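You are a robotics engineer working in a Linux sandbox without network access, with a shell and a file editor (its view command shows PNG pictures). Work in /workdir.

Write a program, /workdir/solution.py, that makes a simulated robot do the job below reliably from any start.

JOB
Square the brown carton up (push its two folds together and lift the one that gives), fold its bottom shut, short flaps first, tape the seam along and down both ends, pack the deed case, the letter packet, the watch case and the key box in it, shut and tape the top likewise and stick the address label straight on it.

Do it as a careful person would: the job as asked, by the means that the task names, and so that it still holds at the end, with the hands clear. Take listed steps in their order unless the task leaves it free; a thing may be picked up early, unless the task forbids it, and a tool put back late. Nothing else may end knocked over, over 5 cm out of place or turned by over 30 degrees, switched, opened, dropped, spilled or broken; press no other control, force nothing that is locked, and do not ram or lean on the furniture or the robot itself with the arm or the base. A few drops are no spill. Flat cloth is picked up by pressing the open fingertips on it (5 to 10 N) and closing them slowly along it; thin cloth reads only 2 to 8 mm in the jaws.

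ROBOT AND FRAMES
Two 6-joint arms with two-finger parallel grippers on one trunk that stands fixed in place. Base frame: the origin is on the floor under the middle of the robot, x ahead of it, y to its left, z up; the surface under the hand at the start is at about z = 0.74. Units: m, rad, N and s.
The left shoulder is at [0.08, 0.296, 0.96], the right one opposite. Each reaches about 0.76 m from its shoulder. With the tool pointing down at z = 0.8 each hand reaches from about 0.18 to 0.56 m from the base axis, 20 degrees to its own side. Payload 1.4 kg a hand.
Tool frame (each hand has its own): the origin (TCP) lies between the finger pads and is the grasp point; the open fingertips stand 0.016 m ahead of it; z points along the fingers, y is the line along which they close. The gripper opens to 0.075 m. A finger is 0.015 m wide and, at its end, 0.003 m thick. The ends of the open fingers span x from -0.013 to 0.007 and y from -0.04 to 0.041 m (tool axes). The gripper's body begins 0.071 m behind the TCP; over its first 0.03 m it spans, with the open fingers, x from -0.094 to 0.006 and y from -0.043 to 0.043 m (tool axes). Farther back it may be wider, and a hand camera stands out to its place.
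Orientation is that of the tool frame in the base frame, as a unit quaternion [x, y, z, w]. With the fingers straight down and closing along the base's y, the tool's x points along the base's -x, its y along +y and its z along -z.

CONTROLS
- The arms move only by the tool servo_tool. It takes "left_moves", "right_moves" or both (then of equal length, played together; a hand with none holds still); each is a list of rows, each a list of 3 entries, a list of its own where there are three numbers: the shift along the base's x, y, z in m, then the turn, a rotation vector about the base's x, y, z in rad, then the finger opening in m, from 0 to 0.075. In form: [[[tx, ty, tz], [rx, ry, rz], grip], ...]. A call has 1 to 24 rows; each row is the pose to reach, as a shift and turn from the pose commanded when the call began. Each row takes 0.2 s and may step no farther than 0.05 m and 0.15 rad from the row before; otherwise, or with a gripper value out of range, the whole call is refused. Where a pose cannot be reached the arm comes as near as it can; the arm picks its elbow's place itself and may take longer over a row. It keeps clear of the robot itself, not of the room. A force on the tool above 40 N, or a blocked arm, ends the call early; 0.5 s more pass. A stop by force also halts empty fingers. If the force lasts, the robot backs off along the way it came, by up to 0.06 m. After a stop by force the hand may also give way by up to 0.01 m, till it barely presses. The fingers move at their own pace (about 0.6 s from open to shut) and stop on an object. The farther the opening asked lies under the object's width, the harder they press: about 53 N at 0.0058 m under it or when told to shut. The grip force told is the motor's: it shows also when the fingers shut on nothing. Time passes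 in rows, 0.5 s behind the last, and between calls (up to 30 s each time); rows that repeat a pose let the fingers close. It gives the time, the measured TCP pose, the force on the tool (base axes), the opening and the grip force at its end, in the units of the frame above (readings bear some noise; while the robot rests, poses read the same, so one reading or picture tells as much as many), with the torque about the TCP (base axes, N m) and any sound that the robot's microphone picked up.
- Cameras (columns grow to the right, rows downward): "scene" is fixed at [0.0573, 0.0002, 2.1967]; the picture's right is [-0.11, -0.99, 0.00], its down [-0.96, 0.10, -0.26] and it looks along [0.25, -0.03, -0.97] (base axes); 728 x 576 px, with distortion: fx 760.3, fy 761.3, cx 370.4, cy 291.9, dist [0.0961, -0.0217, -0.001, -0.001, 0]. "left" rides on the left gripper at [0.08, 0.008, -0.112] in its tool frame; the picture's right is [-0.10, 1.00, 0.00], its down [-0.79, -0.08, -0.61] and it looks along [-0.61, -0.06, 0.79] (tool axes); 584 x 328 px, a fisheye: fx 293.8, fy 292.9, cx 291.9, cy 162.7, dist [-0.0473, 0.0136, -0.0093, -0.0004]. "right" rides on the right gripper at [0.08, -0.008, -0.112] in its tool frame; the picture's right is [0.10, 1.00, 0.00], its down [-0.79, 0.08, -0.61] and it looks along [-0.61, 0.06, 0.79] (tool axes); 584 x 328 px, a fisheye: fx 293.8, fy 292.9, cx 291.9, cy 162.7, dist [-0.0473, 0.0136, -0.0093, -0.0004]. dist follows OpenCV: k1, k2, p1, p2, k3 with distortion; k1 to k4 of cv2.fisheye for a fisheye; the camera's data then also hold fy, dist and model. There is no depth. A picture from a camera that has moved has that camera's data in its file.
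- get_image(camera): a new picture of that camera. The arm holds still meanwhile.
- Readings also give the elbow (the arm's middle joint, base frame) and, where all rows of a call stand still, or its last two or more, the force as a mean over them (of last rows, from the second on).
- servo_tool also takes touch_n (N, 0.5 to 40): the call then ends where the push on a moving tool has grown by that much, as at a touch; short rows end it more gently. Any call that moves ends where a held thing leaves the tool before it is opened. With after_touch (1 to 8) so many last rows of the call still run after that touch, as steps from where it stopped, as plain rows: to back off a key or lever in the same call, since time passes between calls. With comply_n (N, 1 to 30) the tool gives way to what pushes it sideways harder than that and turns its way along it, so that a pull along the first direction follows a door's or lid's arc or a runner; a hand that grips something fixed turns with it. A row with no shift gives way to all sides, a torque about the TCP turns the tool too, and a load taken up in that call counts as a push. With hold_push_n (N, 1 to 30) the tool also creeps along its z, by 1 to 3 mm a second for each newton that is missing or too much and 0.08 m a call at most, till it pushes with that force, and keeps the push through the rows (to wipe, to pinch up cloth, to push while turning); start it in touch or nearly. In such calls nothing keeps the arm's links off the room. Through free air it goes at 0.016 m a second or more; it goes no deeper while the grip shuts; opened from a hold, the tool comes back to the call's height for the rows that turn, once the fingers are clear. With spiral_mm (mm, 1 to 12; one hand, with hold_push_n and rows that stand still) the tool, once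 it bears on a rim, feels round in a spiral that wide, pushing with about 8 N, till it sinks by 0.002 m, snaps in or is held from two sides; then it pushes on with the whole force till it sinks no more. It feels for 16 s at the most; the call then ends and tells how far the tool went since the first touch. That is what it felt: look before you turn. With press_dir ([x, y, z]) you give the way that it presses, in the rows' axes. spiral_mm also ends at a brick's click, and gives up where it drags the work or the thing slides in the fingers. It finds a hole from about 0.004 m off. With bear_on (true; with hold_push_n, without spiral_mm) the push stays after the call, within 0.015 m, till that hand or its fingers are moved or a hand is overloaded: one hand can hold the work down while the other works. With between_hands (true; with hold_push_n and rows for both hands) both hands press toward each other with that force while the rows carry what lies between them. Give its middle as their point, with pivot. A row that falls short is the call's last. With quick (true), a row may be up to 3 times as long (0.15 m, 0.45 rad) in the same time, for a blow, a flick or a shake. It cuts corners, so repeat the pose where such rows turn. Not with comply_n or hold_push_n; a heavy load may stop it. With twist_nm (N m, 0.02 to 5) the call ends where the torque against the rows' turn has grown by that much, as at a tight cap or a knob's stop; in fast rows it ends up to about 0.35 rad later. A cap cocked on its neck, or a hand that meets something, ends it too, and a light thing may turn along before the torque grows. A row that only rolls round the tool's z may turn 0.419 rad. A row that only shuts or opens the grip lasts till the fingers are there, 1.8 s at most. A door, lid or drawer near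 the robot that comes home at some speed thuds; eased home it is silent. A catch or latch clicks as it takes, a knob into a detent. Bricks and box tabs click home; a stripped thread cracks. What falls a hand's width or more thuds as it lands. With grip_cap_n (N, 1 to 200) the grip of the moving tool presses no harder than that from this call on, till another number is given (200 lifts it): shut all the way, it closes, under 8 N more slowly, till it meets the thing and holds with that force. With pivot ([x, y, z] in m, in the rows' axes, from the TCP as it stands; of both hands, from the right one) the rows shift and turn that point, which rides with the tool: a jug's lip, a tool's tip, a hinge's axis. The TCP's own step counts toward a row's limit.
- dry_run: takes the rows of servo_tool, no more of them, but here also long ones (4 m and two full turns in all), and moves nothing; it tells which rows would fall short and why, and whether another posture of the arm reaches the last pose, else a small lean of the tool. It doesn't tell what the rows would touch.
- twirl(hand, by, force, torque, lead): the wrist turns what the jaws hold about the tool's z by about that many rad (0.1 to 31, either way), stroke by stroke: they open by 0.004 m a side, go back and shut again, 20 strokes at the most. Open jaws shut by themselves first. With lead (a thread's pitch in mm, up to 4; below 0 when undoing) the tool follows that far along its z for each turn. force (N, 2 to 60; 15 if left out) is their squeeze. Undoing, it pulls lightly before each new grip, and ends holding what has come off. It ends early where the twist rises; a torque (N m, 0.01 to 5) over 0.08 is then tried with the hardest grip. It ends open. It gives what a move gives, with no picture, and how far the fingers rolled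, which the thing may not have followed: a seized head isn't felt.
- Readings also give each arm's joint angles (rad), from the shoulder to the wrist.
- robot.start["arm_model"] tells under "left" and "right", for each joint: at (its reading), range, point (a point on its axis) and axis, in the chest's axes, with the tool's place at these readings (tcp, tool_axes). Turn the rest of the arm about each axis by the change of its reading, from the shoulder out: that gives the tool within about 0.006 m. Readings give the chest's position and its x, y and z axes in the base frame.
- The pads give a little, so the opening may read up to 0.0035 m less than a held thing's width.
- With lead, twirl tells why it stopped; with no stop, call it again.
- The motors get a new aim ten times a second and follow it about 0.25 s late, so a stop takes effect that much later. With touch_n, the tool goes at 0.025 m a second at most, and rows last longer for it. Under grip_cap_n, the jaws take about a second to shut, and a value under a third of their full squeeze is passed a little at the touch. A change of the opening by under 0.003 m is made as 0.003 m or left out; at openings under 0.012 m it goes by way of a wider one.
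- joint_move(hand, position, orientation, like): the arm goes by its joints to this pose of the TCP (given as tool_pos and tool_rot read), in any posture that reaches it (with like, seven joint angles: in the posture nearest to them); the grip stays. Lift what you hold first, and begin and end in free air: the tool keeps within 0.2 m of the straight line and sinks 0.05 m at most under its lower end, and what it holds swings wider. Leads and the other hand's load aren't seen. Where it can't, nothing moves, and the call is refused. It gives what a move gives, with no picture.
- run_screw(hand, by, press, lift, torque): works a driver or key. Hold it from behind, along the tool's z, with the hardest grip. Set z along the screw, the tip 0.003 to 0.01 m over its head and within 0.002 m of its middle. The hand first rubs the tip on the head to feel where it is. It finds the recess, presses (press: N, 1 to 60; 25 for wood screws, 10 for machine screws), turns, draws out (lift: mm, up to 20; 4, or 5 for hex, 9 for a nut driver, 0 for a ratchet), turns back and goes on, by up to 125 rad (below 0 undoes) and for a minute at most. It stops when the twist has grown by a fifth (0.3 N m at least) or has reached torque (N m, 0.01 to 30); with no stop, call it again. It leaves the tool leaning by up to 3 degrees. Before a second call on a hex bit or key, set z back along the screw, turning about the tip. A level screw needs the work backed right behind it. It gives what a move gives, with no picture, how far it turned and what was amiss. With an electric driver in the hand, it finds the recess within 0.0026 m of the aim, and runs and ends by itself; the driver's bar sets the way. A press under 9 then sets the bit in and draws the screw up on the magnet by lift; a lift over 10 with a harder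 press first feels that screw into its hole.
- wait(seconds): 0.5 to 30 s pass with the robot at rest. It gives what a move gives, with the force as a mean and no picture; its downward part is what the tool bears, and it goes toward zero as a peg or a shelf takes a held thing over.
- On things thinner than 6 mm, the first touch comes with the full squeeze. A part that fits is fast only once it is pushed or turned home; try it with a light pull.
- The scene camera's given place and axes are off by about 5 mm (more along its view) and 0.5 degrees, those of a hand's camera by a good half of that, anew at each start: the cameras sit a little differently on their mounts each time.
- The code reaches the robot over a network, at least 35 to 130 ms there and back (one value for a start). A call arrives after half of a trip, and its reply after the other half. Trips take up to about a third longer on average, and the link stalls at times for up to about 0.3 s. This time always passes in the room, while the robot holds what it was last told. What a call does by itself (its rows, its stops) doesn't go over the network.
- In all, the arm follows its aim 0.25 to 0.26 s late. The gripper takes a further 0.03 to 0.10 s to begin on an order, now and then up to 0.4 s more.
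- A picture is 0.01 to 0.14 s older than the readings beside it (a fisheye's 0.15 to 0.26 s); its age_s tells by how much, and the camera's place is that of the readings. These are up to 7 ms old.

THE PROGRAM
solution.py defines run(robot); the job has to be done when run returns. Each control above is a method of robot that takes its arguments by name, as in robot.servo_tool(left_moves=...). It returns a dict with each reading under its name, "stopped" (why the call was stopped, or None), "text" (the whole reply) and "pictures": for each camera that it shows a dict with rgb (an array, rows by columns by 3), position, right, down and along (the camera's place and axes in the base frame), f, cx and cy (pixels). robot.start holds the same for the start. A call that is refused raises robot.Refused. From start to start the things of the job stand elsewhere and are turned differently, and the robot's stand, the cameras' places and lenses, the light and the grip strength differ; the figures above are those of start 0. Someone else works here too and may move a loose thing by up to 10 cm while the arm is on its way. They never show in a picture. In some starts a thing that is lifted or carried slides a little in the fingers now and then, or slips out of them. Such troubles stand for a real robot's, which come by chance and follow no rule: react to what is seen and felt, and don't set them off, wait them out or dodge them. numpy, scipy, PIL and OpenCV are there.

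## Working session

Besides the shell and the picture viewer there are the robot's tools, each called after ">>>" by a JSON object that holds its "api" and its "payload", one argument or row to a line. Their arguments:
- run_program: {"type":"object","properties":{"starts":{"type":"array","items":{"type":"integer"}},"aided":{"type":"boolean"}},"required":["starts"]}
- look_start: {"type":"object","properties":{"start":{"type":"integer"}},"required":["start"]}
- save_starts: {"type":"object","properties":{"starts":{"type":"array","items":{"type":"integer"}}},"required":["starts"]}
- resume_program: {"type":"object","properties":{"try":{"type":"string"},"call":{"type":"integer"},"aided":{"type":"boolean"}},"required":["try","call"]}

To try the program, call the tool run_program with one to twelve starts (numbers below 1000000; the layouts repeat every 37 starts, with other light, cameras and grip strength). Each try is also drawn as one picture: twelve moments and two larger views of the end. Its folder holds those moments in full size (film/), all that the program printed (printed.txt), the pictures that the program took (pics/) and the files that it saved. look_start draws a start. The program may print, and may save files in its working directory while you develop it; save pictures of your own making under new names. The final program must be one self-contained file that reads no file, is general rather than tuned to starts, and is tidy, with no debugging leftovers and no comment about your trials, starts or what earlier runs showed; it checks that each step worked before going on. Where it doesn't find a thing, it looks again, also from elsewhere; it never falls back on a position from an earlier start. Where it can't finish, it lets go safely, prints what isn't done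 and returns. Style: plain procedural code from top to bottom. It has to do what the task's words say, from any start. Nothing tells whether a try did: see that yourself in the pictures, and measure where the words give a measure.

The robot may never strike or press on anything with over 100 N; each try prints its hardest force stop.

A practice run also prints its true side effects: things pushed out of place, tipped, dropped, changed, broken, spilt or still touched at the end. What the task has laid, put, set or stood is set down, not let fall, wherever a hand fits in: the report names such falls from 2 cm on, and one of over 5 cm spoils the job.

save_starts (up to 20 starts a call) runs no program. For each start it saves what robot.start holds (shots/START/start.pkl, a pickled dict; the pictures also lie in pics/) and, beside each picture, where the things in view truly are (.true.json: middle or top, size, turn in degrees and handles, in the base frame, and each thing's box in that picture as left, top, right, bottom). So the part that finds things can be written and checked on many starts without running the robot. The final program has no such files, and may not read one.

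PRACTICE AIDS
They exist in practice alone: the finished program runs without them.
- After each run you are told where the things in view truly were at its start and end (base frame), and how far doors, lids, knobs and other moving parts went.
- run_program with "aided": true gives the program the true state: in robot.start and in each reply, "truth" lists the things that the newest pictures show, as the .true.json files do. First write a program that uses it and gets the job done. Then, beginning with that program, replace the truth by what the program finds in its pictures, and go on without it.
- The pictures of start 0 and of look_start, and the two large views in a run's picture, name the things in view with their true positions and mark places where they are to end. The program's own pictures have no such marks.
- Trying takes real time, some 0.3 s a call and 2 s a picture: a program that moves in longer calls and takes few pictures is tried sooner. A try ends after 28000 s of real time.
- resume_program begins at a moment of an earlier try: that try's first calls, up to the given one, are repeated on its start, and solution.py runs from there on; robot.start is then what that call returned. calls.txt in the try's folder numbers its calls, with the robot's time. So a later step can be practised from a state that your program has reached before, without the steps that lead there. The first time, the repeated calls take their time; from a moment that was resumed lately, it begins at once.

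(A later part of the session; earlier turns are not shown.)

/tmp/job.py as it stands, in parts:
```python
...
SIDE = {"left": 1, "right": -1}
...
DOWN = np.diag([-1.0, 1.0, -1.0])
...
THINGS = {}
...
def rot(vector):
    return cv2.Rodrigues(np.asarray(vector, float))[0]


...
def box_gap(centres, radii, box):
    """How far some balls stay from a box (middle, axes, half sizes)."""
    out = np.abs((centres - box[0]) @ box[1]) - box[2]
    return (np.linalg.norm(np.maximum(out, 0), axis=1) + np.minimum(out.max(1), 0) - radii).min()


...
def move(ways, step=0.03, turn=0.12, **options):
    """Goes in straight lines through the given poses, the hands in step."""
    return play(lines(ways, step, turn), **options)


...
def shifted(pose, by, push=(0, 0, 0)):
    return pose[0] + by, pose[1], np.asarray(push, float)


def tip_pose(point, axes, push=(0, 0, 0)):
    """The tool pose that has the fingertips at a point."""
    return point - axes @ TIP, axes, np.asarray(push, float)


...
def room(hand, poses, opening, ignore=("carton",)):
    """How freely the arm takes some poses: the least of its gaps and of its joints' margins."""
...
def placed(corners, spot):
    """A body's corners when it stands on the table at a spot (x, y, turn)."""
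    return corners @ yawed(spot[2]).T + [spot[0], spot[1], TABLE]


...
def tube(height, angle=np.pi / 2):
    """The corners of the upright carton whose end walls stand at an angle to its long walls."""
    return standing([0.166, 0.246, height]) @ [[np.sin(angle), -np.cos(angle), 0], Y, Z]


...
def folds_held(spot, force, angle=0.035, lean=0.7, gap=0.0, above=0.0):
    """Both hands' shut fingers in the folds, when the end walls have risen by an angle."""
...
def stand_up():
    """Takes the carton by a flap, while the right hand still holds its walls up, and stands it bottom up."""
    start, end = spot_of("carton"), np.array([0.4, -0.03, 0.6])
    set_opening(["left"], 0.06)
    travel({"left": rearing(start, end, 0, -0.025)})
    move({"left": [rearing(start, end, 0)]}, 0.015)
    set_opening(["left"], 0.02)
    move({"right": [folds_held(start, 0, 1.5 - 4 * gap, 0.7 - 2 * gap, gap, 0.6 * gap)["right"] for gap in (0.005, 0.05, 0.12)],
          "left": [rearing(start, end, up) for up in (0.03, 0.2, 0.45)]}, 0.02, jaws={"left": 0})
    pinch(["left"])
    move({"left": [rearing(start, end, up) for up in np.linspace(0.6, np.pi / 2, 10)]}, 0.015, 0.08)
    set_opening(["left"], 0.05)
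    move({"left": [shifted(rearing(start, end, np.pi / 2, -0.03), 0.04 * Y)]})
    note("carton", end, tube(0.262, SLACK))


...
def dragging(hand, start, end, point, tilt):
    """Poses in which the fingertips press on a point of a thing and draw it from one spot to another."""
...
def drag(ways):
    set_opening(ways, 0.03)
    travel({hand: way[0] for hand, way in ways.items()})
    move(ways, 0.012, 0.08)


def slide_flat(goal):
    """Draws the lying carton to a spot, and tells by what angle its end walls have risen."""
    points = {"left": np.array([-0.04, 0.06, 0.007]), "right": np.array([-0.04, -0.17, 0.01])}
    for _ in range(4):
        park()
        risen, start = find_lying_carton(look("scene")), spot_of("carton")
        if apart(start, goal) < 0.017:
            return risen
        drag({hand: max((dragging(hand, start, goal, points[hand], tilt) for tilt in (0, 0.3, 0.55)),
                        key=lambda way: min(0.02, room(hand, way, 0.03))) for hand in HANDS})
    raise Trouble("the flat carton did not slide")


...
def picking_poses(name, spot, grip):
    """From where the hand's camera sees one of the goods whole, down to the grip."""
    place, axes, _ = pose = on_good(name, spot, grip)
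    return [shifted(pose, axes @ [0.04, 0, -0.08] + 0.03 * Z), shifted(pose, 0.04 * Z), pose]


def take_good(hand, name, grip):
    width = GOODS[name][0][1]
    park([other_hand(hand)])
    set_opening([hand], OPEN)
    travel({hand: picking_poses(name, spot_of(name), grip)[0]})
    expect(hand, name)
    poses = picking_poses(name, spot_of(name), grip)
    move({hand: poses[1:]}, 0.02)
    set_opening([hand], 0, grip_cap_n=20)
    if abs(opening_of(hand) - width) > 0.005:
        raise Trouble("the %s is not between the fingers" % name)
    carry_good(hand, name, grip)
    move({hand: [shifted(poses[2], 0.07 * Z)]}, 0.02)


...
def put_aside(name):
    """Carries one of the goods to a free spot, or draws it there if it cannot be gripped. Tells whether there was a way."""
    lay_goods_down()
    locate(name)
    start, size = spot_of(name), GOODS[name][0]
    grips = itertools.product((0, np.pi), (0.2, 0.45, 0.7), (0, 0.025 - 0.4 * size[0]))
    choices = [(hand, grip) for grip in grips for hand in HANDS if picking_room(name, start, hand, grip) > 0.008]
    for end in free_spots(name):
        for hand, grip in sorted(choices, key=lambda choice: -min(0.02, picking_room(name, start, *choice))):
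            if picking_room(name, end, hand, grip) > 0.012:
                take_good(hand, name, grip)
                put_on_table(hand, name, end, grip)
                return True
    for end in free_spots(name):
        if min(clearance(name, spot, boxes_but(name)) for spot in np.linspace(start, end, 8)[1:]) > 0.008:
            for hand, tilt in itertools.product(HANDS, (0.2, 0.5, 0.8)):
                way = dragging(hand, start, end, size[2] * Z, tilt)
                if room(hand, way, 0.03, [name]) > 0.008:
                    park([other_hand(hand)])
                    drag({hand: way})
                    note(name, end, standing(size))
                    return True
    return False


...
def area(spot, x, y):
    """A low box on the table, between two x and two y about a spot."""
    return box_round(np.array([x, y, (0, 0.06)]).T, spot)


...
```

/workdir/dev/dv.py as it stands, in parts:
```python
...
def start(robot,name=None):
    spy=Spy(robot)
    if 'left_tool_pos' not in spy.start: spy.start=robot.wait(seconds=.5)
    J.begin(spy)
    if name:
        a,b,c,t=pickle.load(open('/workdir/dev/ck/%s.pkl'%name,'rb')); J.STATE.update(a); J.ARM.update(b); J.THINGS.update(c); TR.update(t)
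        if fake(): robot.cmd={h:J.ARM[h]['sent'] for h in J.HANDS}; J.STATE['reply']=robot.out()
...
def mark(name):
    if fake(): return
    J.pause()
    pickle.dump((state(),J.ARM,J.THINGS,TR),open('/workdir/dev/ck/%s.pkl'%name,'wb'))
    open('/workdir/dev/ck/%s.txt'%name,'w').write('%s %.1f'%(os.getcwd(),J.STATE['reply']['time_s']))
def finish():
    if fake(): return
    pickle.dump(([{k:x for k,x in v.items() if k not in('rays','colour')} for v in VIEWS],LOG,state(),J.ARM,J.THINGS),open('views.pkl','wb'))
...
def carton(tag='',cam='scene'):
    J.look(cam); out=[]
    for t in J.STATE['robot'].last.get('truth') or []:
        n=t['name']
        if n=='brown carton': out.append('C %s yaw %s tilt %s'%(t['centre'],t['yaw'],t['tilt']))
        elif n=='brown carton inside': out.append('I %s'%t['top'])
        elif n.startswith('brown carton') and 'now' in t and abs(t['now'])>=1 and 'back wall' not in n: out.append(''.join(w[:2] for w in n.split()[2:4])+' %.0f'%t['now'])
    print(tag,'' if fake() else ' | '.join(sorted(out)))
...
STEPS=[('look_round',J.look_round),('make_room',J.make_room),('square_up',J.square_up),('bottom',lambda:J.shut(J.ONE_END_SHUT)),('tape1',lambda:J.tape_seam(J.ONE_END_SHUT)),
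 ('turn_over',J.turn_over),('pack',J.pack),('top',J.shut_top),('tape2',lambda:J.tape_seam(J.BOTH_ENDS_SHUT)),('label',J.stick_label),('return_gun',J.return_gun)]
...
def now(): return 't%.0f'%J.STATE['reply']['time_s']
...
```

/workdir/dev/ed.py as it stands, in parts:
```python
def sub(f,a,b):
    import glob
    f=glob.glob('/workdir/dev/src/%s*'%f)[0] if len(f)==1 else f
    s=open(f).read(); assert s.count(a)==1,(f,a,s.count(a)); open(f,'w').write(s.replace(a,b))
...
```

```bash
cd /workdir && cat dev/src/i_label.py dev/src/j_run.py; cat dev/dv.py dev/plans.py; cat /tmp/p2.txt | head -80
```

```text
# ---------------------------------------------------------------- the label

def on_label(spot, height, grip, back=0.0, dip=0.0):
    """The tool's pose round the label's free end; grip is (swung to the side, tilted down, side of the camera)."""
    swing, tilt, side = grip
    axes = yawed(spot[2] + swing) @ rot([0, tilt + dip, 0]) @ axes_from(X, side * Y)
    point = placed(np.array([0.016 - LABEL[0] / 2, -0.022 * np.sin(swing), height]), spot)
    return tip_pose(point - back * axes[:, 2], axes)


def label_spot(carton):
    """Where the label belongs: lengthwise on the far long flap."""
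    turn = wrap(carton[2], np.pi)
    return np.array([*placed(0.036 * X, [*carton[:2], turn])[:2], turn - np.pi / 2])


def label_poses(grip, carton):
    """The left hand's poses at the feeder and over the carton."""
    feeder, height = spot_of("feeder"), FEEDER[2] + 0.004
    taking = [on_label(feeder, height + up, grip, back, dip)
              for up, back, dip in ((0, 0.05, 0), (0, 0, 0), (0.008, 0, 0), (0.03, 0, -0.1), (0.06, 0, -0.2), (0.12, 0, -0.25))]
    laying = [on_label(label_spot(carton), BOTH_ENDS_SHUT + up, grip, 0, -0.05) for up in (0.08, 0.008, 0.013)]
    return taking, laying


def pressing(along, force=0.0, above=0.0):
    """The right fingertips side by side on the label."""
    middle, axes = top_of(BOTH_ENDS_SHUT)
    return tip_pose(middle + axes @ [0.036, along, above + 0.002], axes @ axes_from(0.6 * Y - 0.8 * Z, -Y), -force * Z)


def label_choice():
    """The left hand's grip on the label, and the carton's spot, that leave most room."""
    def score(choice):
        taking, laying = label_poses(*choice)
        return min(0.02, room("left", taking + laying, 0.03, ["feeder", "carton"])) - 0.005 * choice[1][2]

    grips = [(swing, tilt, side) for tilt in (0.4, 0.5) for swing in (0, 0.4, -0.4) for side in (-1, 1)]
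    return max(itertools.product(grips, [STATE["work spot"] + turn * Z for turn in (0, 0.7)]), key=score)


def label_in_hand():
    pause()
    view, tool = look("left"), true_pose("left")
    return mask_of(view, "white")[near(view, view["rays"], tool[0] + tool[1] @ [0, 0, 0.05], 0.03)].mean() > 0.03


def take_label(grip):
    locate("feeder")
    eyes = [placed(np.array([back, 0, 0.22]), spot_of("feeder")) for back in (-0.17, -0.22, -0.27, -0.12)]
    set_opening(["left"], OPEN)
    if look_from("left", eyes, placed(FEEDER * Z - 0.02 * X, spot_of("feeder"))):
        expect("left", "feeder")
    taking, laying = label_poses(grip, spot_of("carton"))
    set_opening(["left"], 0.03)
    travel({"left": taking[0]})
    move({"left": taking[1:2]}, 0.01)
    set_opening(["left"], 0)
    move({"left": taking[2:]}, 0.005)
    travel({"left": laying[0]}, 0.6)
    if not label_in_hand():
        raise Trouble("the label is not between the fingers")


def stick_label():
    grip, stand = label_choice()
    persist(turn_to, stand + round(spot_of("carton")[2] / np.pi) * np.pi * Z, BOTH_ENDS_SHUT)
    persist(take_label, grip)
    locate_carton(tube(BOTH_ENDS_SHUT), free=["right"])
    _, laying = label_poses(grip, spot_of("carton"))
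    set_opening(["right"], 0.045)
    travel({"right": pressing(-0.1, 0, 0.06)})
    move({"left": laying[:2]}, 0.005)
    move({"right": [pressing(-0.03, 0, 0.01)]}, 0.015)
    move({"right": [pressing(-0.03), pressing(-0.03, 6)]}, 0.004)
    move({"left": laying[2:]}, 0.002, jaws={"left": 0.01})
    back = -unit(laying[2][1] @ Z * [1, 1, 0])
    move({"left": [shifted(laying[2], 0.03 * back)]}, 0.004)
    move({"left": [shifted(laying[2], 0.06 * back + 0.06 * Z)]})
    park(["left"])
    move({"right": [pressing(0.05, 4), pressing(0.05, 0, 0.006)]}, 0.008)
    move({"right": [pressing(along, force, above) for along in np.linspace(0.048, -0.048, 6)
                    for force, above in ((0, 0.006), (0, 0), (6, 0), (12, 0), (12, 0), (0, 0), (0, 0.006))]}, 0.01)
    move({"right": [pressing(-0.1, 0, 0.08)]})
    park()
    locate_carton(tube(BOTH_ENDS_SHUT))
    middle, axes = top_of(BOTH_ENDS_SHUT)
    if share_of(look("scene"), "white", middle + 0.036 * axes @ X, axes, (0.025, 0.04)) < 0.6:
        raise Trouble("the label does not lie on the carton")


# ---------------------------------------------------------------- the job

def area(spot, x, y):
    """A low box on the table, between two x and two y about a spot."""
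    return box_round(np.array([x, y, (0, 0.06)]).T, spot)


def plan_work():
    """Chooses where the carton is opened and where it is to stand, and the room that is kept free for that."""
    start, edge = spot_of("carton"), STATE["table edges"][0, 0]
    STATE["turning x"] = min([0.455] + [THINGS[name]["spot"][0] - 0.26 for name in THINGS if name == "poster"])
    for y in np.arange(np.clip(start[1], 0, 0.1), -0.11, -0.01):
        flat = np.array([np.clip(start[0], 0.42, STATE["turning x"] - 0.005), y, 0])
        balls = arm_balls("left", folds_held(flat, 0, gap=0.02)["left"], 0), (placed(FLAT, flat), 0.02)
        if min(box_gap(*some, box) for some in balls for box in THINGS["feeder"]["boxes"]) > 0.025:
            break
    work = np.array([max(0.41, edge + 0.09), np.clip(flat[1] - 0.04, -0.05, 0.03), 0])
    kept = [box_round(FLAT, spot) for spot in np.linspace(start, flat, 4)[1:]]
    kept += [area(flat, (-0.12, 0.1), (-0.39, 0.17)), area(work, (-0.14, 0.19), (-0.19, 0.18))]
    STATE.update({"opening spot": flat, "work spot": work, "kept free": kept})


def plan_gun_stand():
    """Chooses where the gun is to lie, turned so that it can be taken in the grip for taping."""
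    grip = max(CARRYING_GRIPS, key=lambda grip: min(0.025, gun_room(spot_of("gun"), grip)))
    loose = ["gun", "carton", *GOODS]

    def score(spot):
        free = min(within_table(placed(ROLL.mean(0), spot)) - 0.025, within_table(placed(ROLLER, spot)) + 0.01,
                   clearance("gun", spot, STATE["kept free"] + boxes_but("gun", *GOODS)) + 0.01)
        if free < 0:
            return free - 1
        free = min(0.03, free, gun_room(spot, grip, loose), gun_room(spot, gun_grip(*TAPING_GRIP), loose))
        return free - 0.008 * any(in_guns_way(name, spot) for name in GOODS)

    spots = itertools.product(np.arange(0.25, 0.53, 0.02), np.arange(-0.4, -0.7, -0.02), np.arange(0.4, 1.9, 0.15))
    STATE["gun's stand"] = max(np.array(list(spots)), key=score)
    STATE["kept free"] += gun_areas(STATE["gun's stand"])


def gun_areas(spot):
    """The room that the lying gun and the hand on it need."""
    return [area(spot, (-0.02, 0.155), (-0.065, 0.065)), area(spot, (-0.155, 0), (-0.06, 0.03))]


def in_guns_way(name, spot):
    return clearance(name, spot_of(name), gun_areas(spot)) < 0.012


def make_room():
    """Moves the gun, and those goods that are in the way, out of the room that the work needs."""
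    plan_work()
    plan_gun_stand()
    waiting = [name for name in GOODS if clearance(name, spot_of(name), STATE["kept free"]) < 0.012]
    for name in waiting * 2:
        if name in waiting and persist(put_aside, name):
            waiting.remove(name)
    persist(move_gun, STATE["gun's stand"])


def return_gun():
    """Puts the gun back where it lay at first; the carton is slid aside if it stands in the way."""
    home, start, body = STATE["gun's home"], spot_of("carton"), tube(BOTH_ENDS_SHUT)
    centres, radii = balls_of("gun", home)

    def score(spot):
        feeder = min(box_gap(placed(body * [1, t, 0.3], spot), 0, box) for t in (0.5, 1) for box in THINGS["feeder"]["boxes"])
        return min(0.03, box_gap(centres, radii, box_round(body, spot)) - 0.025, feeder) - 0.02 * apart(spot, start)

    spots = [start] + [np.array([x, y, start[2]]) for x in (STATE["work spot"][0], max(0.36, STATE["table edges"][0, 0] + 0.09))
                       for y in np.arange(start[1], 0.24, 0.02)]
    persist(turn_to, max(spots, key=score), BOTH_ENDS_SHUT)
    park()
    persist(move_gun, home)
    park()


def look_round():
    persist(survey)
    persist(calibrate, tries=3)
    persist(survey)


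def give_up():
    """Sets down what the hands hold and takes them out of the way, as far as that can be done."""
    for step in (lambda: withdraw(HANDS), lay_goods_down, lay_gun_down, park):
        try:
            step()
        except (Trouble, STATE["robot"].Refused) as trouble:
            print("While letting go: %s." % trouble)


def run(robot):
    begin(robot)
    steps = [("find the things", look_round),
             ("make room", make_room),
             ("square the carton up", square_up),
             ("fold the bottom shut", lambda: shut(ONE_END_SHUT)),
             ("tape the bottom", lambda: tape_seam(ONE_END_SHUT)),
             ("turn the carton over", turn_over),
             ("pack the goods", pack),
             ("fold the top shut", shut_top),
             ("tape the top", lambda: tape_seam(BOTH_ENDS_SHUT)),
             ("stick the label on", stick_label),
             ("put the tape gun back", return_gun)]
    for done, (_, step) in enumerate(steps):
        try:
            step()
        except (Trouble, robot.Refused) as trouble:
            give_up()
            print("Stopped because %s. Not done: %s." % (trouble, ", ".join(name for name, _ in steps[done:])))
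            return
    print("The carton is packed, taped and labelled.")
"""dev harness: builds the program from src/, adds logging, checkpoints and truth"""
import glob,os,pickle,sys,types,copy
import numpy as np
np.set_printoptions(precision=3,suppress=True,linewidth=170)
def source(): return ''.join(open(f).read() for f in sorted(glob.glob('/workdir/dev/src/*.py')))
J=types.ModuleType('job'); open('/tmp/job.py','w').write(source()); exec(compile(source(),'/tmp/job.py','exec'),J.__dict__)
STOPLEN=[110]; TR={}; LOG=[]; VIEWS=[]
def fake(): return type(getattr(J.STATE['robot'],'robot',J.STATE['robot'])).__name__=='Fake'
class Spy:
    def __init__(s,r): s.robot=r; s.start=r.start; s.Refused=r.Refused
    def servo_tool(s,**k):
        r=s.robot.servo_tool(**k)
        if r['stopped']: print('   STOP t%.0f'%r['time_s'],r['stopped'][:STOPLEN[0]])
        for l in r['text'].split('\n'):
            if 'heard: rip' in l: continue
            if 'stops so far' not in l and not l.startswith(('time_s','left_','right_','chest','left joints','right joints','stopped')): print('   NOTE t%.0f'%r['time_s'],l[:170])
        return r
    def wait(s,**k): return s.robot.wait(**k)
    def joint_move(s,**k): return s.robot.joint_move(**k)
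    def get_image(s,camera):
        r=s.robot.get_image(camera=camera)
        for t in r.get('truth') or []: TR[t['name']]=t
        s.last=r; return r
_play=J.play
def play(paths,jaws=(),**k):
    worst={}
    for h,P in paths.items():
        o=J.other_hand(h)
        for i,p in enumerate(P):
            op=paths[o][min(i,len(paths[o])-1)] if o in paths else J.ARM[o]['aim']
            names=['table','plate']+[n for n,t in J.THINGS.items() for b in t['boxes']]+['arm','ik']
            g=np.r_[J.gaps(h,p,J.arm_balls(o,op,J.ARM[o]['opening'])),min(J.reach_margin(h,p),.01)]; g[0]+=.006; g[-2]+=.005
            for n,d in zip(names,g):
                if n not in QUIET and d<worst.get((h[0],n),(-.002,))[0]: worst[h[0],n]=(round(float(d),3),i,len(P))
    if worst: print('   WARN',worst,where())
    if not fake() and any(n=='plate' and v[0]<-.012 or n=='ik' and v[0]<-.1 for (h,n),v in worst.items()): raise RuntimeError('plate or ik')
    ok=_play(paths,jaws,**k)
    if ok and not fake():
        for h in paths:
            q=J.joints_for(h,J.ARM[h]['sent'])
            if q is not None: LOG.append((h,q,J.read_joints(h),J.motor_torques(h)))
    return ok
QUIET={'carton'}
J.play=play
_look=J.look
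def look(c):
    v=_look(c); VIEWS.append(v); v['rgb']=J.STATE['robot'].last['pictures'][c]['rgb']; v['lens']={k:x for k,x in J.STATE['robot'].last['pictures'][c].items() if k!='rgb'}
    v['truth']=J.STATE['robot'].last.get('truth'); v['arm']=copy.deepcopy(J.ARM); v['t']=J.STATE['reply']['time_s']; return v
J.look=look
def start(robot,name=None):
    spy=Spy(robot)
    if 'left_tool_pos' not in spy.start: spy.start=robot.wait(seconds=.5)
    J.begin(spy)
    if name:
        a,b,c,t=pickle.load(open('/workdir/dev/ck/%s.pkl'%name,'rb')); J.STATE.update(a); J.ARM.update(b); J.THINGS.update(c); TR.update(t)
        if fake(): robot.cmd={h:J.ARM[h]['sent'] for h in J.HANDS}; J.STATE['reply']=robot.out()
def state(): return {k:v for k,v in J.STATE.items() if k not in('robot','reply') and k[0]!='rays'}
def mark(name):
    if fake(): return
    J.pause()
    pickle.dump((state(),J.ARM,J.THINGS,TR),open('/workdir/dev/ck/%s.pkl'%name,'wb'))
    open('/workdir/dev/ck/%s.txt'%name,'w').write('%s %.1f'%(os.getcwd(),J.STATE['reply']['time_s']))
def finish():
    if fake(): return
    pickle.dump(([{k:x for k,x in v.items() if k not in('rays','colour')} for v in VIEWS],LOG,state(),J.ARM,J.THINGS),open('views.pkl','wb'))
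def st(h,tag=''):
    if fake(): return
    p,R=J.true_pose(h); a=J.ARM[h]['aim']; r=J.STATE['reply']
    print(tag,h[0],'t%.0f'%r['time_s'],p,'err',((p-a[0])*1000).round(1),np.degrees(J.rotvec(R@a[1].T)).round(1),'F',r[h+'_force'],'w',r[h+'_gripper_width'])
def carton(tag='',cam='scene'):
    J.look(cam); out=[]
    for t in J.STATE['robot'].last.get('truth') or []:
        n=t['name']
        if n=='brown carton': out.append('C %s yaw %s tilt %s'%(t['centre'],t['yaw'],t['tilt']))
        elif n=='brown carton inside': out.append('I %s'%t['top'])
        elif n.startswith('brown carton') and 'now' in t and abs(t['now'])>=1 and 'back wall' not in n: out.append(''.join(w[:2] for w in n.split()[2:4])+' %.0f'%t['now'])
    print(tag,'' if fake() else ' | '.join(sorted(out)))
def load(run):
    """offline: views of a run, with the program's state as at its end"""
    d=sorted(glob.glob('/workdir/runs/*'),key=os.path.getmtime)[-1] if run=='last' else glob.glob('/workdir/runs/%s*'%run)[0]
    V,L,a,b,c=pickle.load(open(d+'/views.pkl','rb'))
    for k in [k for k in J.STATE if k[0]=='rays']: del J.STATE[k]
    J.STATE.update(a); J.ARM.update(b); J.THINGS.clear(); J.THINGS.update(c)
    for v in V:
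        if v['camera']!='scene': J.STATE['reply']={v['camera']+'_joint angles':np.insert(v['joints'],2,0)}
        v.update(J.view_of(v['camera'],dict(v['lens'],rgb=v['rgb'])))
    return V,L
def pixels(v,P):
    import cam
    c=dict(v['lens']); p,R=J.camera_pose(v); c['position']=p; c['right'],c['down'],c['along']=R.T; c['dist']=np.array(c['dist']); c['rgb']=v['rgb']
    return c if P is None else cam.project(c,P)
def from_truth(s):
    from layouts import truth
    T=dict(TR) if s is None else {**truth(s),**TR}
    for n,(size,_) in J.GOODS.items():
      if n in T: J.note(n,[*T[n]['centre'][:2],np.radians(T[n]['yaw'])],J.standing(size))
    t=T['address label']; a=np.radians(t['yaw']+90); J.note('feeder',[t['centre'][0]+.026*np.cos(a),t['centre'][1]+.026*np.sin(a),a],J.standing(J.FEEDER))
    if 'red tape gun' not in T: return
    t=T['red tape gun']; J.note('gun',[*t['centre'][:2],np.radians(t['yaw'])],J.standing([.11,.11,.06])+[.033,.007,0],J.standing([.13,.022,.045])+[-.088,-.017,0],J.standing([.07,.05,.06])+[.12,-.037,0])
X,Y,Z=np.eye(3); rad=np.radians; deg=np.degrees

def walls(t=''):
    J.look('scene'); r=J.STATE['reply']
    if fake(): return
    new={x['name'][13:]:x for x in J.STATE['robot'].last.get('truth') or [] if x['name'].startswith('brown carton ')}
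    a=[180-x['now'] if n=='back wall' else x['now'] for n,x in new.items() if n.endswith('wall') and 'now' in x]
    print(t,'t%.0f'%r['time_s'],r['left_force'],r['right_force'],'a',a[:1],*['%s%s'%(h[0],new[h+' wall']['centre']) for h in ('left','right','back') if h+' wall' in new][:2],
      *['%s%s %.0f'%(h[0],e[0],new['%s %s flap'%(h,e)]['now']) for e in('bottom','top') for h in('left','right','front','back') if abs(new.get('%s %s flap'%(h,e),{'now':0})['now'])>=1])
    return a[0] if a else None

def true_rim(look=True):
    if look: J.look('scene')
    l,r=(np.array(TR['brown carton %s wall'%h]['centre']) for h in J.HANDS); d=l-r
    yaw=np.arctan2(-d[0],d[1]); c=(l+r)/2+[0,0,.051]-np.array(GAUGE)
    J.note('carton',[c[0],c[1],yaw],J.standing([.17,.26,c[2]-.74+.08]))
    return c,J.yawed(yaw)
GAUGE=[.007,.004,0]

def gun_spot():
    t=TR['red tape gun']; return np.array([t['centre'][0]-GAUGE[0],t['centre'][1]-GAUGE[1],rad(t['yaw'])])
def gun(tag='',cams=('scene',)):
    for c in cams:
        J.look(c)
        if fake(): return
        for t in J.STATE['robot'].last.get('truth') or []:
            if 'tape' in t['name'] or 'gun' in t['name']: print(tag,c,{k:v for k,v in t.items() if k not in('box',)})
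def P(*a,**k): assert J.play(*a,**k)
def M(*a,**k): assert J.move(*a,**k)
R,L='right','left'

def roller(tag,rim):
    if fake(): return
    p,A=J.true_pose(R); r=(p+A@J.ARM[R]['point']-rim[0])@rim[1]; a=J.ARM[R]['aim']; w=(a[0]+a[1]@J.ARM[R]['point']-rim[0])@rim[1]; rp=J.STATE['reply']
    print(tag,'t%.0f'%rp['time_s'],'roller',(r*1000).round(0),'err',((r-w)*1000).round(1),'rot',deg(J.rotvec(A@a[1].T)).round(1),'F',rp['right_force'],rp['right_ft_torque'])

_loc=J.find_carton
def find_carton(*a,**k):
    if fake(): return np.pi/2
    r=_loc(*a,**k); T={t['name']:t for t in J.STATE['robot'].last.get('truth') or []}; i=T.get('brown carton inside'); f=J.STATE.get('fit')
    print('  carton t%.0f'%J.STATE['reply']['time_s'],r and round(deg(r)),J.THINGS['carton']['spot'],f and '%.2f'%f[0],f and f[1]*1000,'true',i and (i['top'],i['yaw']),
      *['%s%s %.0f'%(h[0],e[0],T['brown carton %s %s flap'%(h,e)]['now']) for e in('bottom','top') for h in('left','right','front','back') if abs(T.get('brown carton %s %s flap'%(h,e),{'now':0})['now'])>=1])
    return r
J.find_carton=find_carton
def pick_gun(g,s=None):
    J.carry_nothing(R); s=J.STATE['gun spot'] if s is None else s; J.ARM[R]['opening']=.06; J.THINGS.pop('gun',None)
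    J.travel({R:J.at_gun(s,g,.1)}); M({R:[J.at_gun(s,g)]},.02); J.set_opening([R],0); J.carry_gun(g); M({R:[J.at_gun(s,g,.15)]},.02); J.STATE['gun spot']=s
def drop_gun(g):
    s=J.STATE['gun spot']; J.travel({R:J.at_gun(s,g,.1)}); M({R:[J.at_gun(s,g,.01)]},.02); M({R:[J.at_gun(s,g,0)]},.004); J.carry_nothing(R); P({R:[J.ARM[R]['aim']]}); J.set_opening([R],.06); M({R:[J.at_gun(s,g,.12)]})
    J.note('gun',s,J.standing([.11,.11,.06])+[.033,.007,0],J.standing([.13,.022,.045])+[-.088,-.017,0],J.standing([.07,.05,.06])+[.12,-.037,0])

def where():
    import traceback
    return ' '.join('%s:%d'%(f.name,f.lineno) for f in traceback.extract_stack() if f.filename.endswith(('job.py','solution.py')) and f.name not in('move','play','persist','<lambda>'))[-60:]

_find=J.find
def find(name,views):
    if fake(): return True
    r=_find(name,views); t={t['name']:t for t in J.STATE['robot'].last.get('truth') or []}.get({'gun':'red tape gun','feeder':'address label'}.get(name,name))
    s=J.THINGS[name]['spot'] if r else None
    print('  find',name,views[0]['camera'],s,'%.2f'%J.STATE['fit'] if r else '','err',r and t and (((s[:2]-t['centre'][:2])*1000).round(),round(deg(J.wrap(s[2]-rad(t['yaw']),np.pi/2)))))
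    return r
J.find=find
_op=J.opening_of
def opening_of(h):
    if not fake(): return _op(h)
    f=sys._getframe(1)
    return f.f_locals.get('width',.021 if 'gun' in f.f_code.co_name else .003) if J.ARM.get(h) and J.ARM[h]['opening']==0 else _op(h)
J.opening_of=opening_of
def label(tag,cams=('right',)):
    for c in cams:
        J.look(c)
    if not fake(): print(tag,J.STATE['reply']['left_force'],J.STATE['reply']['left_gripper_width'],[{k:v for k,v in t.items() if k not in('box','name','size')} for t in J.STATE['robot'].last.get('truth') or [] if 'address' in t['name']])

STEPS=[('look_round',J.look_round),('make_room',J.make_room),('square_up',J.square_up),('bottom',lambda:J.shut(J.ONE_END_SHUT)),('tape1',lambda:J.tape_seam(J.ONE_END_SHUT)),
 ('turn_over',J.turn_over),('pack',J.pack),('top',J.shut_top),('tape2',lambda:J.tape_seam(J.BOTH_ENDS_SHUT)),('label',J.stick_label),('return_gun',J.return_gun)]
def wrapper(name):
    def deco(f):
        old=getattr(J,name); setattr(J,name,lambda *a,**k:f(old,*a,**k))
    return deco
def now(): return 't%.0f'%J.STATE['reply']['time_s']
@wrapper('look')
def _(old,c): return {'camera':c} if fake() and J.THINGS else old(c)
@wrapper('find_lying_carton')
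def _(old,v):
    if fake() and 'rays' not in v:
        if J.STATE.pop('dragged',0): J.note('carton',J.STATE['opening spot'],J.FLAT)
        return .035
    r=old(v); t=TR.get('brown carton')
    if not fake(): print('  lying',now(),r,J.spot_of('carton'),'true',t and (t['centre'],t['yaw']))
    return r
@wrapper('drag')
def _(old,ways):
    J.STATE['dragged']=len(ways)==2
    if len(ways)==1: print('  drag',*ways,[w[0][0] for w in ways.values()])
    old(ways)
@wrapper('share_of')
def _(old,v,colour,*a):
    if fake(): return 1
    r=old(v,colour,*a); print('  share',v['camera'],colour,'%.2f'%r); return r
@wrapper('grip_as_seen')
def _(old):
    if fake(): return J.gun_grip(*J.TAPING_GRIP)
    try: return old()
    finally: print('  grip',J.STATE['fit'])
@wrapper('put_aside')
def _(old,n):
    a=J.spot_of(n) if n in J.THINGS else None; r=old(n); print('  aside',n,a,r and J.spot_of(n)); return r
@wrapper('persist')
def _(old,step,*a,**k):
    def loud(*a):
        try: return step(*a)
        except J.Trouble as e:
            import traceback
            print('  !!',now(),step.__name__,str(e)[:150],' '.join('%s:%d'%(f.name,f.lineno) for f in traceback.extract_tb(e.__traceback__) if f.filename.endswith('job.py') and f.name not in('move','play'))); raise
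    return old(loud,*a,**dict(k,tries=1) if fake() else k)
@wrapper('label_in_hand')
def _(old): return fake() or old()
def quiet(fn,thing):
    @wrapper(fn)
    def _(old,*a):
        n=thing(*a); QUIET.add(n)
        try: return old(*a)
        finally: QUIET.discard(n)
quiet('take_good',lambda h,n,g:n); quiet('take_gun',lambda g:'gun'); quiet('take_label',lambda g:'feeder')
"""runs the whole job on the kinematic stand-in for some layouts"""
import sys,time; sys.path.insert(0,'/workdir/dev')
from world import *
import dv
ims=[]; last=sys.argv[2] if len(sys.argv)>2 else 'return_gun'
for s in eval(sys.argv[1]):
    J.STATE.clear(); load_world(s); t0=time.time(); before=dict(J.THINGS); print('==',s)
    try:
        for name,step in dv.STEPS[1:]:
            step()
            if name=='make_room':
                im=draw(s,{'k':{'boxes':J.STATE['kept free']}},fill=False); draw(s,before,im,False); ims.append(draw(s,None,im))
                print('   flat',J.STATE['opening spot'],'work',J.STATE['work spot'],'gun',J.STATE["gun's stand"],'%.3f'%J.gun_room(J.STATE["gun's stand"],J.gun_grip(*J.TAPING_GRIP)))
            if name==last: break
    except J.Trouble as e: print('   TROUBLE',name,e)
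    print('   t %.0f cpu %.0f'%(J.STATE['reply']['time_s'],time.time()-t0))
sheet(ims,4)
== 19
   flat [0.45 0.08 0.  ] work [0.41 0.03 0.  ] gun [ 0.27 -0.44  0.85] 0.039
   WARN {('r', 'ik'): (-0.024, 7, 8)} shut:1280 fold_short_flaps:1211 fold_short_flap:1202
   WARN {('r', 'ik'): (-0.024, 0, 17)} shut:1280 fold_short_flaps:1211 fold_short_flap:1204
  drag left [array([0.423, 0.347, 0.832])]
  aside key box [0.429 0.348 1.344] [0.39  0.35  1.344]
   t 799 cpu 36
== 20
   flat [0.42  0.051 0.   ] work [0.41  0.011 0.   ] gun [ 0.25 -0.62  0.55] 0.053
  drag left [array([0.301, 0.366, 0.83 ])]
  aside letter packet [0.306 0.37  0.   ] [ 0.34   0.4   -0.785]
  drag right [array([0.284, 0.27 , 0.83 ])]
  aside key box [ 0.289  0.282 -0.035] [ 0.34   0.275 -0.035]
   t 829 cpu 69
== 21
  aside deed case [ 0.409 -0.421  1.868] [ 0.515 -0.425  1.868]
  aside key box [0.476 0.309 0.471] [0.365 0.5   0.471]
   flat [0.45 0.1  0.  ] work [0.41 0.03 0.  ] gun [ 0.31 -0.5   0.55] 0.034
   WARN {('r', 'ik'): (-0.024, 7, 8)} shut:1280 fold_short_flaps:1211 fold_short_flap:1202
   WARN {('r', 'ik'): (-0.024, 0, 17)} shut:1280 fold_short_flaps:1211 fold_short_flap:1204
  aside deed case [ 0.515 -0.425  1.868] [ 0.54  -0.4    1.868]
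   t 852 cpu 21
== 22
   flat [0.42 0.1  0.  ] work [0.41 0.03 0.  ] gun [ 0.25 -0.46  1.  ] 0.052
   WARN {('r', 'ik'): (-0.024, 7, 8)} shut:1280 fold_short_flaps:1211 fold_short_flap:1202
   WARN {('r', 'ik'): (-0.024, 0, 17)} shut:1280 fold_short_flaps:1211 fold_short_flap:1204
  drag right [array([ 0.413, -0.407,  0.842])]
  aside deed case [ 0.419 -0.409 -2.094] [ 0.44  -0.425 -2.094]
  drag left [array([0.397, 0.445, 0.838])]
  aside watch case [0.403 0.448 1.187] [0.34  0.45  1.187]
  drag left [array([0.553, 0.283, 0.832])]
  aside key box [0.563 0.284 1.676] [0.365 0.375 1.676]
   t 826 cpu 87
== 23
   flat [0.45 0.1  0.  ] work [0.419 0.03  0.   ] gun [ 0.37 -0.42  0.85] 0.033
   WARN {('r', 'ik'): (-0.071, 7, 8)} shut:1280 fold_short_flaps:1211 fold_short_flap:1202
   WARN {('r', 'ik'): (-0.071, 0, 17)} shut:1280 fold_short_flaps:1211 fold_short_flap:1204
  aside deed case [ 0.626 -0.471 -0.82 ] [ 0.515 -0.525 -0.82 ]
  aside watch case [ 0.549  0.527 -1.641] [ 0.54   0.5   -1.641]
  aside key box [0.585 0.343 2.81 ] [0.54 0.35 2.81]
   t 842 cpu 17
== 24
  aside deed case [ 0.453 -0.451  2.217] [ 0.515 -0.475  2.217]
   flat [0.45 0.1  0.  ] work [0.41 0.03 0.  ] gun [ 0.33 -0.42  0.85] 0.041
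   WARN {('r', 'ik'): (-0.024, 7, 8)} shut:1280 fold_short_flaps:1211 fold_short_flap:1202
   WARN {('r', 'ik'): (-0.024, 0, 17)} shut:1280 fold_short_flaps:1211 fold_short_flap:1204
  drag left [array([0.656, 0.131, 0.83 ])]
  aside key box [ 0.668  0.124 -3.124] [ 0.49   0.35  -2.339]
   t 821 cpu 38
== 25
   flat [0.45  0.038 0.   ] work [ 0.411 -0.002  0.   ] gun [ 0.35 -0.62  0.4 ] 0.031
  aside deed case [ 0.61  -0.494  1.885] [ 0.54  -0.475  1.885]
  aside watch case [0.652 0.45  2.583] [0.565 0.45  2.583]
  aside key box [ 0.713 -0.055 -1.292] False
  !! t462 pack_one there is no room to take the key box pack_one:1631
   TROUBLE pack there is no room to take the key box
   t 462 cpu 53
== 26
   flat [ 0.422 -0.039  0.   ] work [ 0.41 -0.05  0.  ] gun [ 0.25 -0.66  0.55] 0.041
   WARN {('r', 'ik'): (-0.056, 10, 11)} square_up:1273 open_carton:1055 stand_up:1006
   WARN {('r', 'ik'): (-0.056, 0, 1)} 1274 bring_square:1264 take_short_flaps:1255 set_opening:302
   WARN {('r', 'ik'): (-0.019, 0, 10)} e_up:1274 bring_square:1264 take_short_flaps:1256 travel:383
   TROUBLE bottom there is no free way for the arm
   t 91 cpu 13
== 27
  aside key box [0.368 0.365 1.239] False
  aside key box [0.368 0.365 1.239] False
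   flat [0.45 0.1  0.  ] work [0.426 0.03  0.   ] gun [ 0.39 -0.52  1.  ] 0.046
   WARN {('r', 'ik'): (-0.121, 7, 8)} shut:1280 fold_short_flaps:1211 fold_short_flap:1202
   WARN {('r', 'ik'): (-0.121, 0, 17)} shut:1280 fold_short_flaps:1211 fold_short_flap:1204
   WARN {('r', 'ik'): (-1.0, 6, 9)} shut:1281 fold_long_flaps:1234
   TROUBLE bottom a place is out of the right arm's reach
   t 131 cpu 29
== 28
  drag left [array([0.346, 0.296, 0.83 ])]
  aside letter packet [ 0.352  0.297 -1.571] [ 0.34   0.35  -1.571]
   flat [0.42  0.074 0.   ] work [0.41 0.03 0.  ] gun [ 0.27 -0.44  0.85] 0.039
   WARN {('r', 'ik'): (-0.024, 7, 8)} shut:1280 fold_short_flaps:1211 fold_short_flap:1202
   WARN {('r', 'ik'): (-0.024, 0, 17)} shut:1280 fold_short_flaps:1211 fold_short_flap:1204
   TROUBLE label there is no free way for the arm
```

```bash
cd /workdir && cat dev/ed.py dev/world.py dev/ck.py; tail -n +81 /tmp/p2.txt; cat solution.py
```

```text
def sub(f,a,b):
    import glob
    f=glob.glob('/workdir/dev/src/%s*'%f)[0] if len(f)==1 else f
    s=open(f).read(); assert s.count(a)==1,(f,a,s.count(a)); open(f,'w').write(s.replace(a,b))
def fun(f,name,new):
    """replaces a top-level function"""
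    import glob,re
    f=glob.glob('/workdir/dev/src/%s*'%f)[0] if len(f)==1 else f
    s=open(f).read(); m=re.search(r'^def %s\(.*?(?=^\S|\Z)'%name,s+'',re.S|re.M); assert m,name
    m=re.compile(r'^def %s\(.*\n(?:(?:[ \t].*)?\n)*'%name,re.M).search(s); old=m.group(0); tail=old[len(old.rstrip('\n')):]
    open(f,'w').write(s.replace(old,(new.strip('\n')+tail) if new else ''))
"""layouts from the truth, and a drawing of THINGS"""
import sys,pickle; sys.path.insert(0,'/workdir/dev')
from dv import *
import fake as F, cv2
from layouts import truth
from PIL import Image
def build(s):
    f=F.Fake(s); J.STATE.clear(); J.begin(f); v=J.view_of('scene',f.start['pictures']['scene']); J.find_table(v); J.find_poster(v); T=truth(s); miss=[]
    for n,(size,_) in J.GOODS.items():
        if n in T: J.note(n,[*T[n]['centre'][:2],rad(T[n]['yaw'])],J.standing(size))
        elif not J.find_good(n,[v]): miss.append(n)
    t=T['address label']; J.note('feeder',[*t['centre'][:2],J.wrap(rad(t['yaw']+90))],J.standing(J.FEEDER)+.026*X,J.standing([*J.LABEL,.0002])+J.FEEDER*Z)
    if 'brown carton' in T: t=T['brown carton']; J.note('carton',[*t['centre'][:2],J.wrap(rad(t['yaw']+90))],J.FLAT)
    else: J.find_lying_carton(v)
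    if 'red tape gun' in T: t=T['red tape gun']; J.note_gun([*t['centre'][:2],rad(t['yaw'])])
    else:
        c=J.spot_of('carton'); g=np.array([J.STATE['table edges'][0,0]+.21,c[1]-.3,.05])
        while J.clearance('gun',g,J.THINGS['carton']['boxes'])<.025: g[1]-=.005
        J.note_gun(g)
    return dict(J.THINGS),J.STATE['table edges'],miss
def load_world(s):
    T,E,_=pickle.load(open('/workdir/dev/worlds.pkl','rb'))[s]; f=F.Fake(s); start(f); J.THINGS.update(T); J.STATE['table edges']=E; return f
K=300
def px(p): return (np.stack([.8-p[...,1],.95-p[...,0]],-1)*K).astype(np.int32)
COL={'carton':(200,160,90),'gun':(255,90,0),'feeder':(0,0,0),'poster':(255,255,255),'deed case':(150,0,30),'letter packet':(255,150,220),'watch case':(0,0,255),'key box':(0,110,0)}
def draw(tag,things=None,im=None,fill=True):
    if im is None:
        im=np.full((int(.85*K),int(1.6*K),3),90,np.uint8); a,b=px(J.STATE['table edges']); cv2.rectangle(im,a,b,(130,180,170),-1); cv2.putText(im,str(tag),(3,15),0,.5,(255,255,0),1)
        cv2.drawMarker(im,px(np.array([.41,0])),(255,0,255),0,8)
    for n,t in (things or J.THINGS).items():
        for m,A,h in t['boxes']:
            q=px(m+np.array([[-1,-1,0],[-1,1,0],[1,1,0],[1,-1,0]])*h@A.T)
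            cv2.fillPoly(im,[q],COL.get(n,(255,0,255))) if fill else cv2.polylines(im,[q],True,COL.get(n,(255,0,255)),2)
    cv2.drawMarker(im,px(np.array([.41,0])),(255,0,255),0,8)
    return im
def sheet(ims,cols=4):
    ims=ims+[ims[0]*0]*(-len(ims)%cols); Image.fromarray(np.vstack([np.hstack(ims[i:i+cols]) for i in range(0,len(ims),cols)])).save('/workdir/v/a.png')
if __name__=='__main__':
    W=[];ims=[]; K=200
    for s in range(37):
        W.append(build(s)); ims.append(draw(s))
        if W[-1][2]: print(s,W[-1][2])
    pickle.dump(W,open('/workdir/dev/worlds.pkl','wb')); sheet(ims,6)
import sys,glob,os
for n in sys.argv[1:] or [os.path.basename(f)[:-4] for f in sorted(glob.glob('/workdir/dev/ck/*.txt'),key=os.path.getmtime)[-12:]]:
    d,t=open('/workdir/dev/ck/%s.txt'%n).read().split()
    L=[l.split() for l in open(d+'/calls.txt') if 'wait' in l]
    print(n,os.path.basename(d),min(L,key=lambda l:abs(float(l[1])-float(t))))
   t 760 cpu 29
== 29
  aside deed case [ 0.414 -0.56  -0.524] [ 0.44  -0.6   -0.524]
   flat [ 0.449 -0.019  0.   ] work [ 0.41 -0.05  0.  ] gun [ 0.25 -0.5   0.4 ] 0.036
   WARN {('r', 'ik'): (-0.103, 10, 11)} square_up:1273 open_carton:1055 stand_up:1006
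   WARN {('r', 'ik'): (-0.103, 0, 1)} 1274 bring_square:1264 take_short_flaps:1255 set_opening:302
   WARN {('r', 'ik'): (-0.01, 0, 15)} e_up:1274 bring_square:1264 take_short_flaps:1256 travel:383
   TROUBLE bottom there is no free way for the arm
   t 105 cpu 15
== 30
   flat [0.45  0.033 0.   ] work [ 0.41  -0.007  0.   ] gun [ 0.27 -0.6   0.4 ] 0.048
  aside deed case [ 0.441 -0.499 -0.908] [ 0.465 -0.475 -0.908]
  aside key box [ 0.421  0.257 -0.367] [ 0.39   0.275 -0.367]
   t 822 cpu 18
== 31
  aside letter packet [ 0.374  0.315 -0.611] [ 0.365  0.35  -0.611]
   flat [0.433 0.09  0.   ] work [0.41 0.03 0.  ] gun [ 0.33 -0.44  0.85] 0.048
   WARN {('r', 'ik'): (-0.024, 7, 8)} shut:1280 fold_short_flaps:1211 fold_short_flap:1202
   WARN {('r', 'ik'): (-0.024, 0, 17)} shut:1280 fold_short_flaps:1211 fold_short_flap:1204
  drag left [array([0.589, 0.448, 0.832])]
  aside key box [0.599 0.451 1.047] [0.565 0.45  1.047]
   t 798 cpu 37
== 32
   flat [0.42  0.031 0.   ] work [ 0.41  -0.009  0.   ] gun [ 0.25 -0.62  0.4 ] 0.057
   WARN {('l', 'plate'): (-0.014, 6, 25)} square_up:1273 open_carton:1054 slide_flat:1048 drag:1037
  drag left [array([0.294, 0.359, 0.83 ])]
  aside letter packet [0.297 0.364 0.332] [ 0.39   0.375 -1.239]
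   t 815 cpu 35
== 33
  aside letter packet [ 0.32   0.181 -1.169] [ 0.465  0.325 -0.777]
   flat [ 0.45 -0.08  0.  ] work [ 0.41 -0.05  0.  ] gun [ 0.27 -0.68  0.4 ] 0.039
   WARN {('r', 'ik'): (-0.386, 10, 11)} square_up:1273 open_carton:1055 stand_up:1006
   WARN {('r', 'ik'): (-0.386, 0, 1)} 1274 bring_square:1264 take_short_flaps:1255 set_opening:302
  !! t90 <lambda> there is no free way for the arm <lambda>:1274 bring_square:1264 take_short_flaps:1256 travel:378
   TROUBLE square_up there is no free way for the arm
   t 90 cpu 8
== 34
   flat [0.45 0.05 0.  ] work [0.41 0.01 0.  ] gun [ 0.33 -0.54  0.55] 0.039
  drag left [array([0.645, 0.182, 0.83 ])]
  aside key box [ 0.658  0.178 -1.99 ] [ 0.39   0.3   -1.597]
   t 803 cpu 31
== 35
   flat [ 0.428 -0.07   0.   ] work [ 0.41 -0.05  0.  ] gun [ 0.27 -0.66  0.55] 0.040
   WARN {('r', 'ik'): (-0.163, 10, 11)} square_up:1273 open_carton:1055 stand_up:1006
   WARN {('r', 'ik'): (-0.163, 0, 1)} 1274 bring_square:1264 take_short_flaps:1255 set_opening:302
   WARN {('r', 'ik'): (-0.017, 0, 31)} e_up:1274 bring_square:1264 take_short_flaps:1256 travel:383
   TROUBLE bottom there is no free way for the arm
   t 94 cpu 8
== 36
   flat [0.431 0.1   0.   ] work [0.41 0.03 0.  ] gun [ 0.27 -0.46  0.55] 0.035
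   WARN {('r', 'ik'): (-0.024, 7, 8)} shut:1280 fold_short_flaps:1211 fold_short_flap:1202
   WARN {('r', 'ik'): (-0.024, 0, 17)} shut:1280 fold_short_flaps:1211 fold_short_flap:1204
   t 798 cpu 9
import sys; sys.path.insert(0,'/workdir/dev')
from dv import *
def run(robot):
    start(robot,'sq19')
    try:
        QUIET.add('gun'); s=np.array([.415,.075,0]); J.note('carton',s,J.lying(1.25)); T=J.together
        M({"left": [J.folds_held(s, 0, gap=0.02, above=above)["left"] for above in (0.003, 0.06)]}, 0.015)
        a=J.find_carton(J.lying,angles=(.5,1.57)); walls('seen'); mark('lying19')
        p=J.pinch
        def pinch(h): walls('before'); p(h); walls('pinched')
        J.pinch=pinch
        so=J.set_opening
        def set_opening(h,w,**k): walls('jaws'); st(L); so(h,w,**k)
        J.set_opening=set_opening
        end=np.array([.41,.01,0]); J.stand_up(s,np.array([.40,-.02,.6])); walls('stood'); J.pinch=p; J.set_opening=so
        a=J.locate_carton(lambda a:J.tube(.262,a),(.6,1.0)); a=.75 if fake() else a; mark('stood19b')
        rim=J.top_of(.182); J.set_opening(J.HANDS,.05); J.travel(J.astride_short_flaps(rim,a,reach=.1,tilt=.5)); M(T([J.astride_short_flaps(rim,a)]),.015); J.pinch(J.HANDS); st(L); st(R); walls('pinch')
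        s=J.THINGS['carton']['spot']; J.note('carton',end,J.tube(.262)); rim=J.top_of(.182)
        M(T([J.astride_short_flaps((J.placed(.182*Z,n),J.yawed(n[2])),n[3]) for n in [*np.linspace([*s,a],[*end,1.75],6),[*end,1.62]]]),.01,.06); walls('sq')
        J.fold_short_flaps(rim); walls('short'); J.fold_long_flaps(rim); walls('long'); J.locate_carton(J.tube(.1836),free=[R]); mark('shut19b')
    except (J.Trouble,AssertionError) as e: print(e); walls('end')
    finally: finish()
```

```bash
cd /workdir && cat > /tmp/e.py <<'EOF'
import sys; sys.path.insert(0,'/workdir/dev')
from ed import *
sub('j','''    work = np.array([max(0.41, edge + 0.09), np.clip(flat[1] - 0.04, -0.05, 0.03), 0])
''','''    for x, y in ((0.405, 0), (0.395, -0.015), (0.385, -0.03)):
        work = np.array([np.clip(edge + 0.09, x, 0.43 + y), y, 0])
        if min(box_gap(placed(tube(0.1), work), 0, box) for box in THINGS["feeder"]["boxes"]) > 0.04:
            break
''')
sub('j','area(work, (-0.14, 0.19), (-0.19, 0.18))','area(work, (-0.14, 0.19), (-0.2, 0.2))')
sub('e','''    move({"right": [folds_held(start, 0, 1.5 - 4 * gap, 0.7 - 2 * gap, gap, 0.6 * gap)["right"] for gap in (0.005, 0.05, 0.12)],
''','''    leaving = [folds_held(start, 0, 1.5 - 4 * gap, 0.7 - 2 * gap, gap, 0.6 * gap)["right"] for gap in (0.005, 0.05)]
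    move({"right": leaving + [tip_pose(placed(np.array([0, -0.3, 0.2]), start), rot(-0.4 * Y) @ rot(0.5 * X) @ DOWN)],
''')
sub('h','shifted(pose, 0.04 * Z), pose]','shifted(pose, 0.06 * Z), pose]')
sub('h','move({hand: [shifted(poses[2], 0.07 * Z)]}, 0.02)','move({hand: poses[1:2]}, 0.02)')
sub('h','''                if room(hand, way, 0.03, [name]) > 0.008:''','''                if SIDE[hand] * (start[1] + end[1]) > -0.2 and room(hand, way, 0.03, [name]) > 0.008:''')
sub('e','''    points = {"left": np.array([-0.04, 0.06, 0.007]), "right": np.array([-0.04, -0.17, 0.01])}''','''    points = {"left": np.array([0, 0.06, 0.007]), "right": np.array([0, -0.17, 0.01])}''')
sub('e','''        drag({hand: max((dragging(hand, start, goal, points[hand], tilt) for tilt in (0, 0.3, 0.55)),
''','''        drag({hand: max((dragging(hand, start, goal, points[hand] + x * X, tilt) for tilt in (0, 0.3, 0.55) for x in (-0.04, 0.04)),
''')
EOF
python /tmp/e.py
cat > dev/whole.py <<'EOF'
import sys; sys.path.insert(0,'/workdir/dev')
from dv import *
import dv,os,re,traceback
FIRST,LAST,CK='look_round','return_gun',None
def run(robot):
    start(robot,CK); names=[n for n,_ in dv.STEPS]; tag=os.path.basename(os.getcwd())[:3]
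    try:
        for name,step in dv.STEPS[names.index(FIRST):names.index(LAST)+1]:
            print('#',name,now()); step(); mark('%s_%s'%(tag,name))
        print('# END',now())
    except Exception as e: print('FAILED',now(),repr(e)[:200],' '.join('%s:%d'%(f.name,f.lineno) for f in traceback.extract_tb(e.__traceback__)[1:])); carton('end')
    finally: finish()
EOF
cat > dev/w.sh <<'EOF'
#!/bin/bash
# w.sh FIRST LAST [CK]
ck=None; [ -n "$3" ] && ck="'$3'"
sed "s/^FIRST,LAST,CK=.*/FIRST,LAST,CK='$1','$2',$ck/" /workdir/dev/whole.py > /workdir/solution.py
EOF
chmod +x dev/w.sh; dev/w.sh look_round return_gun; timeout 500 python dev/plans.py '[19,36]'; ls runs | tail -3
```

```text
== 19
   flat [0.45 0.08 0.  ] work [0.405 0.    0.   ] gun [ 0.27 -0.44  0.85] 0.039
  drag left [array([0.423, 0.347, 0.832])]
  aside key box [0.429 0.348 1.344] [0.39  0.35  1.344]
   t 801 cpu 39
== 36
   flat [0.431 0.1   0.   ] work [0.405 0.    0.   ] gun [ 0.27 -0.46  0.55] 0.035
   t 808 cpu 18
080_start19
081_start19
082_start19
```

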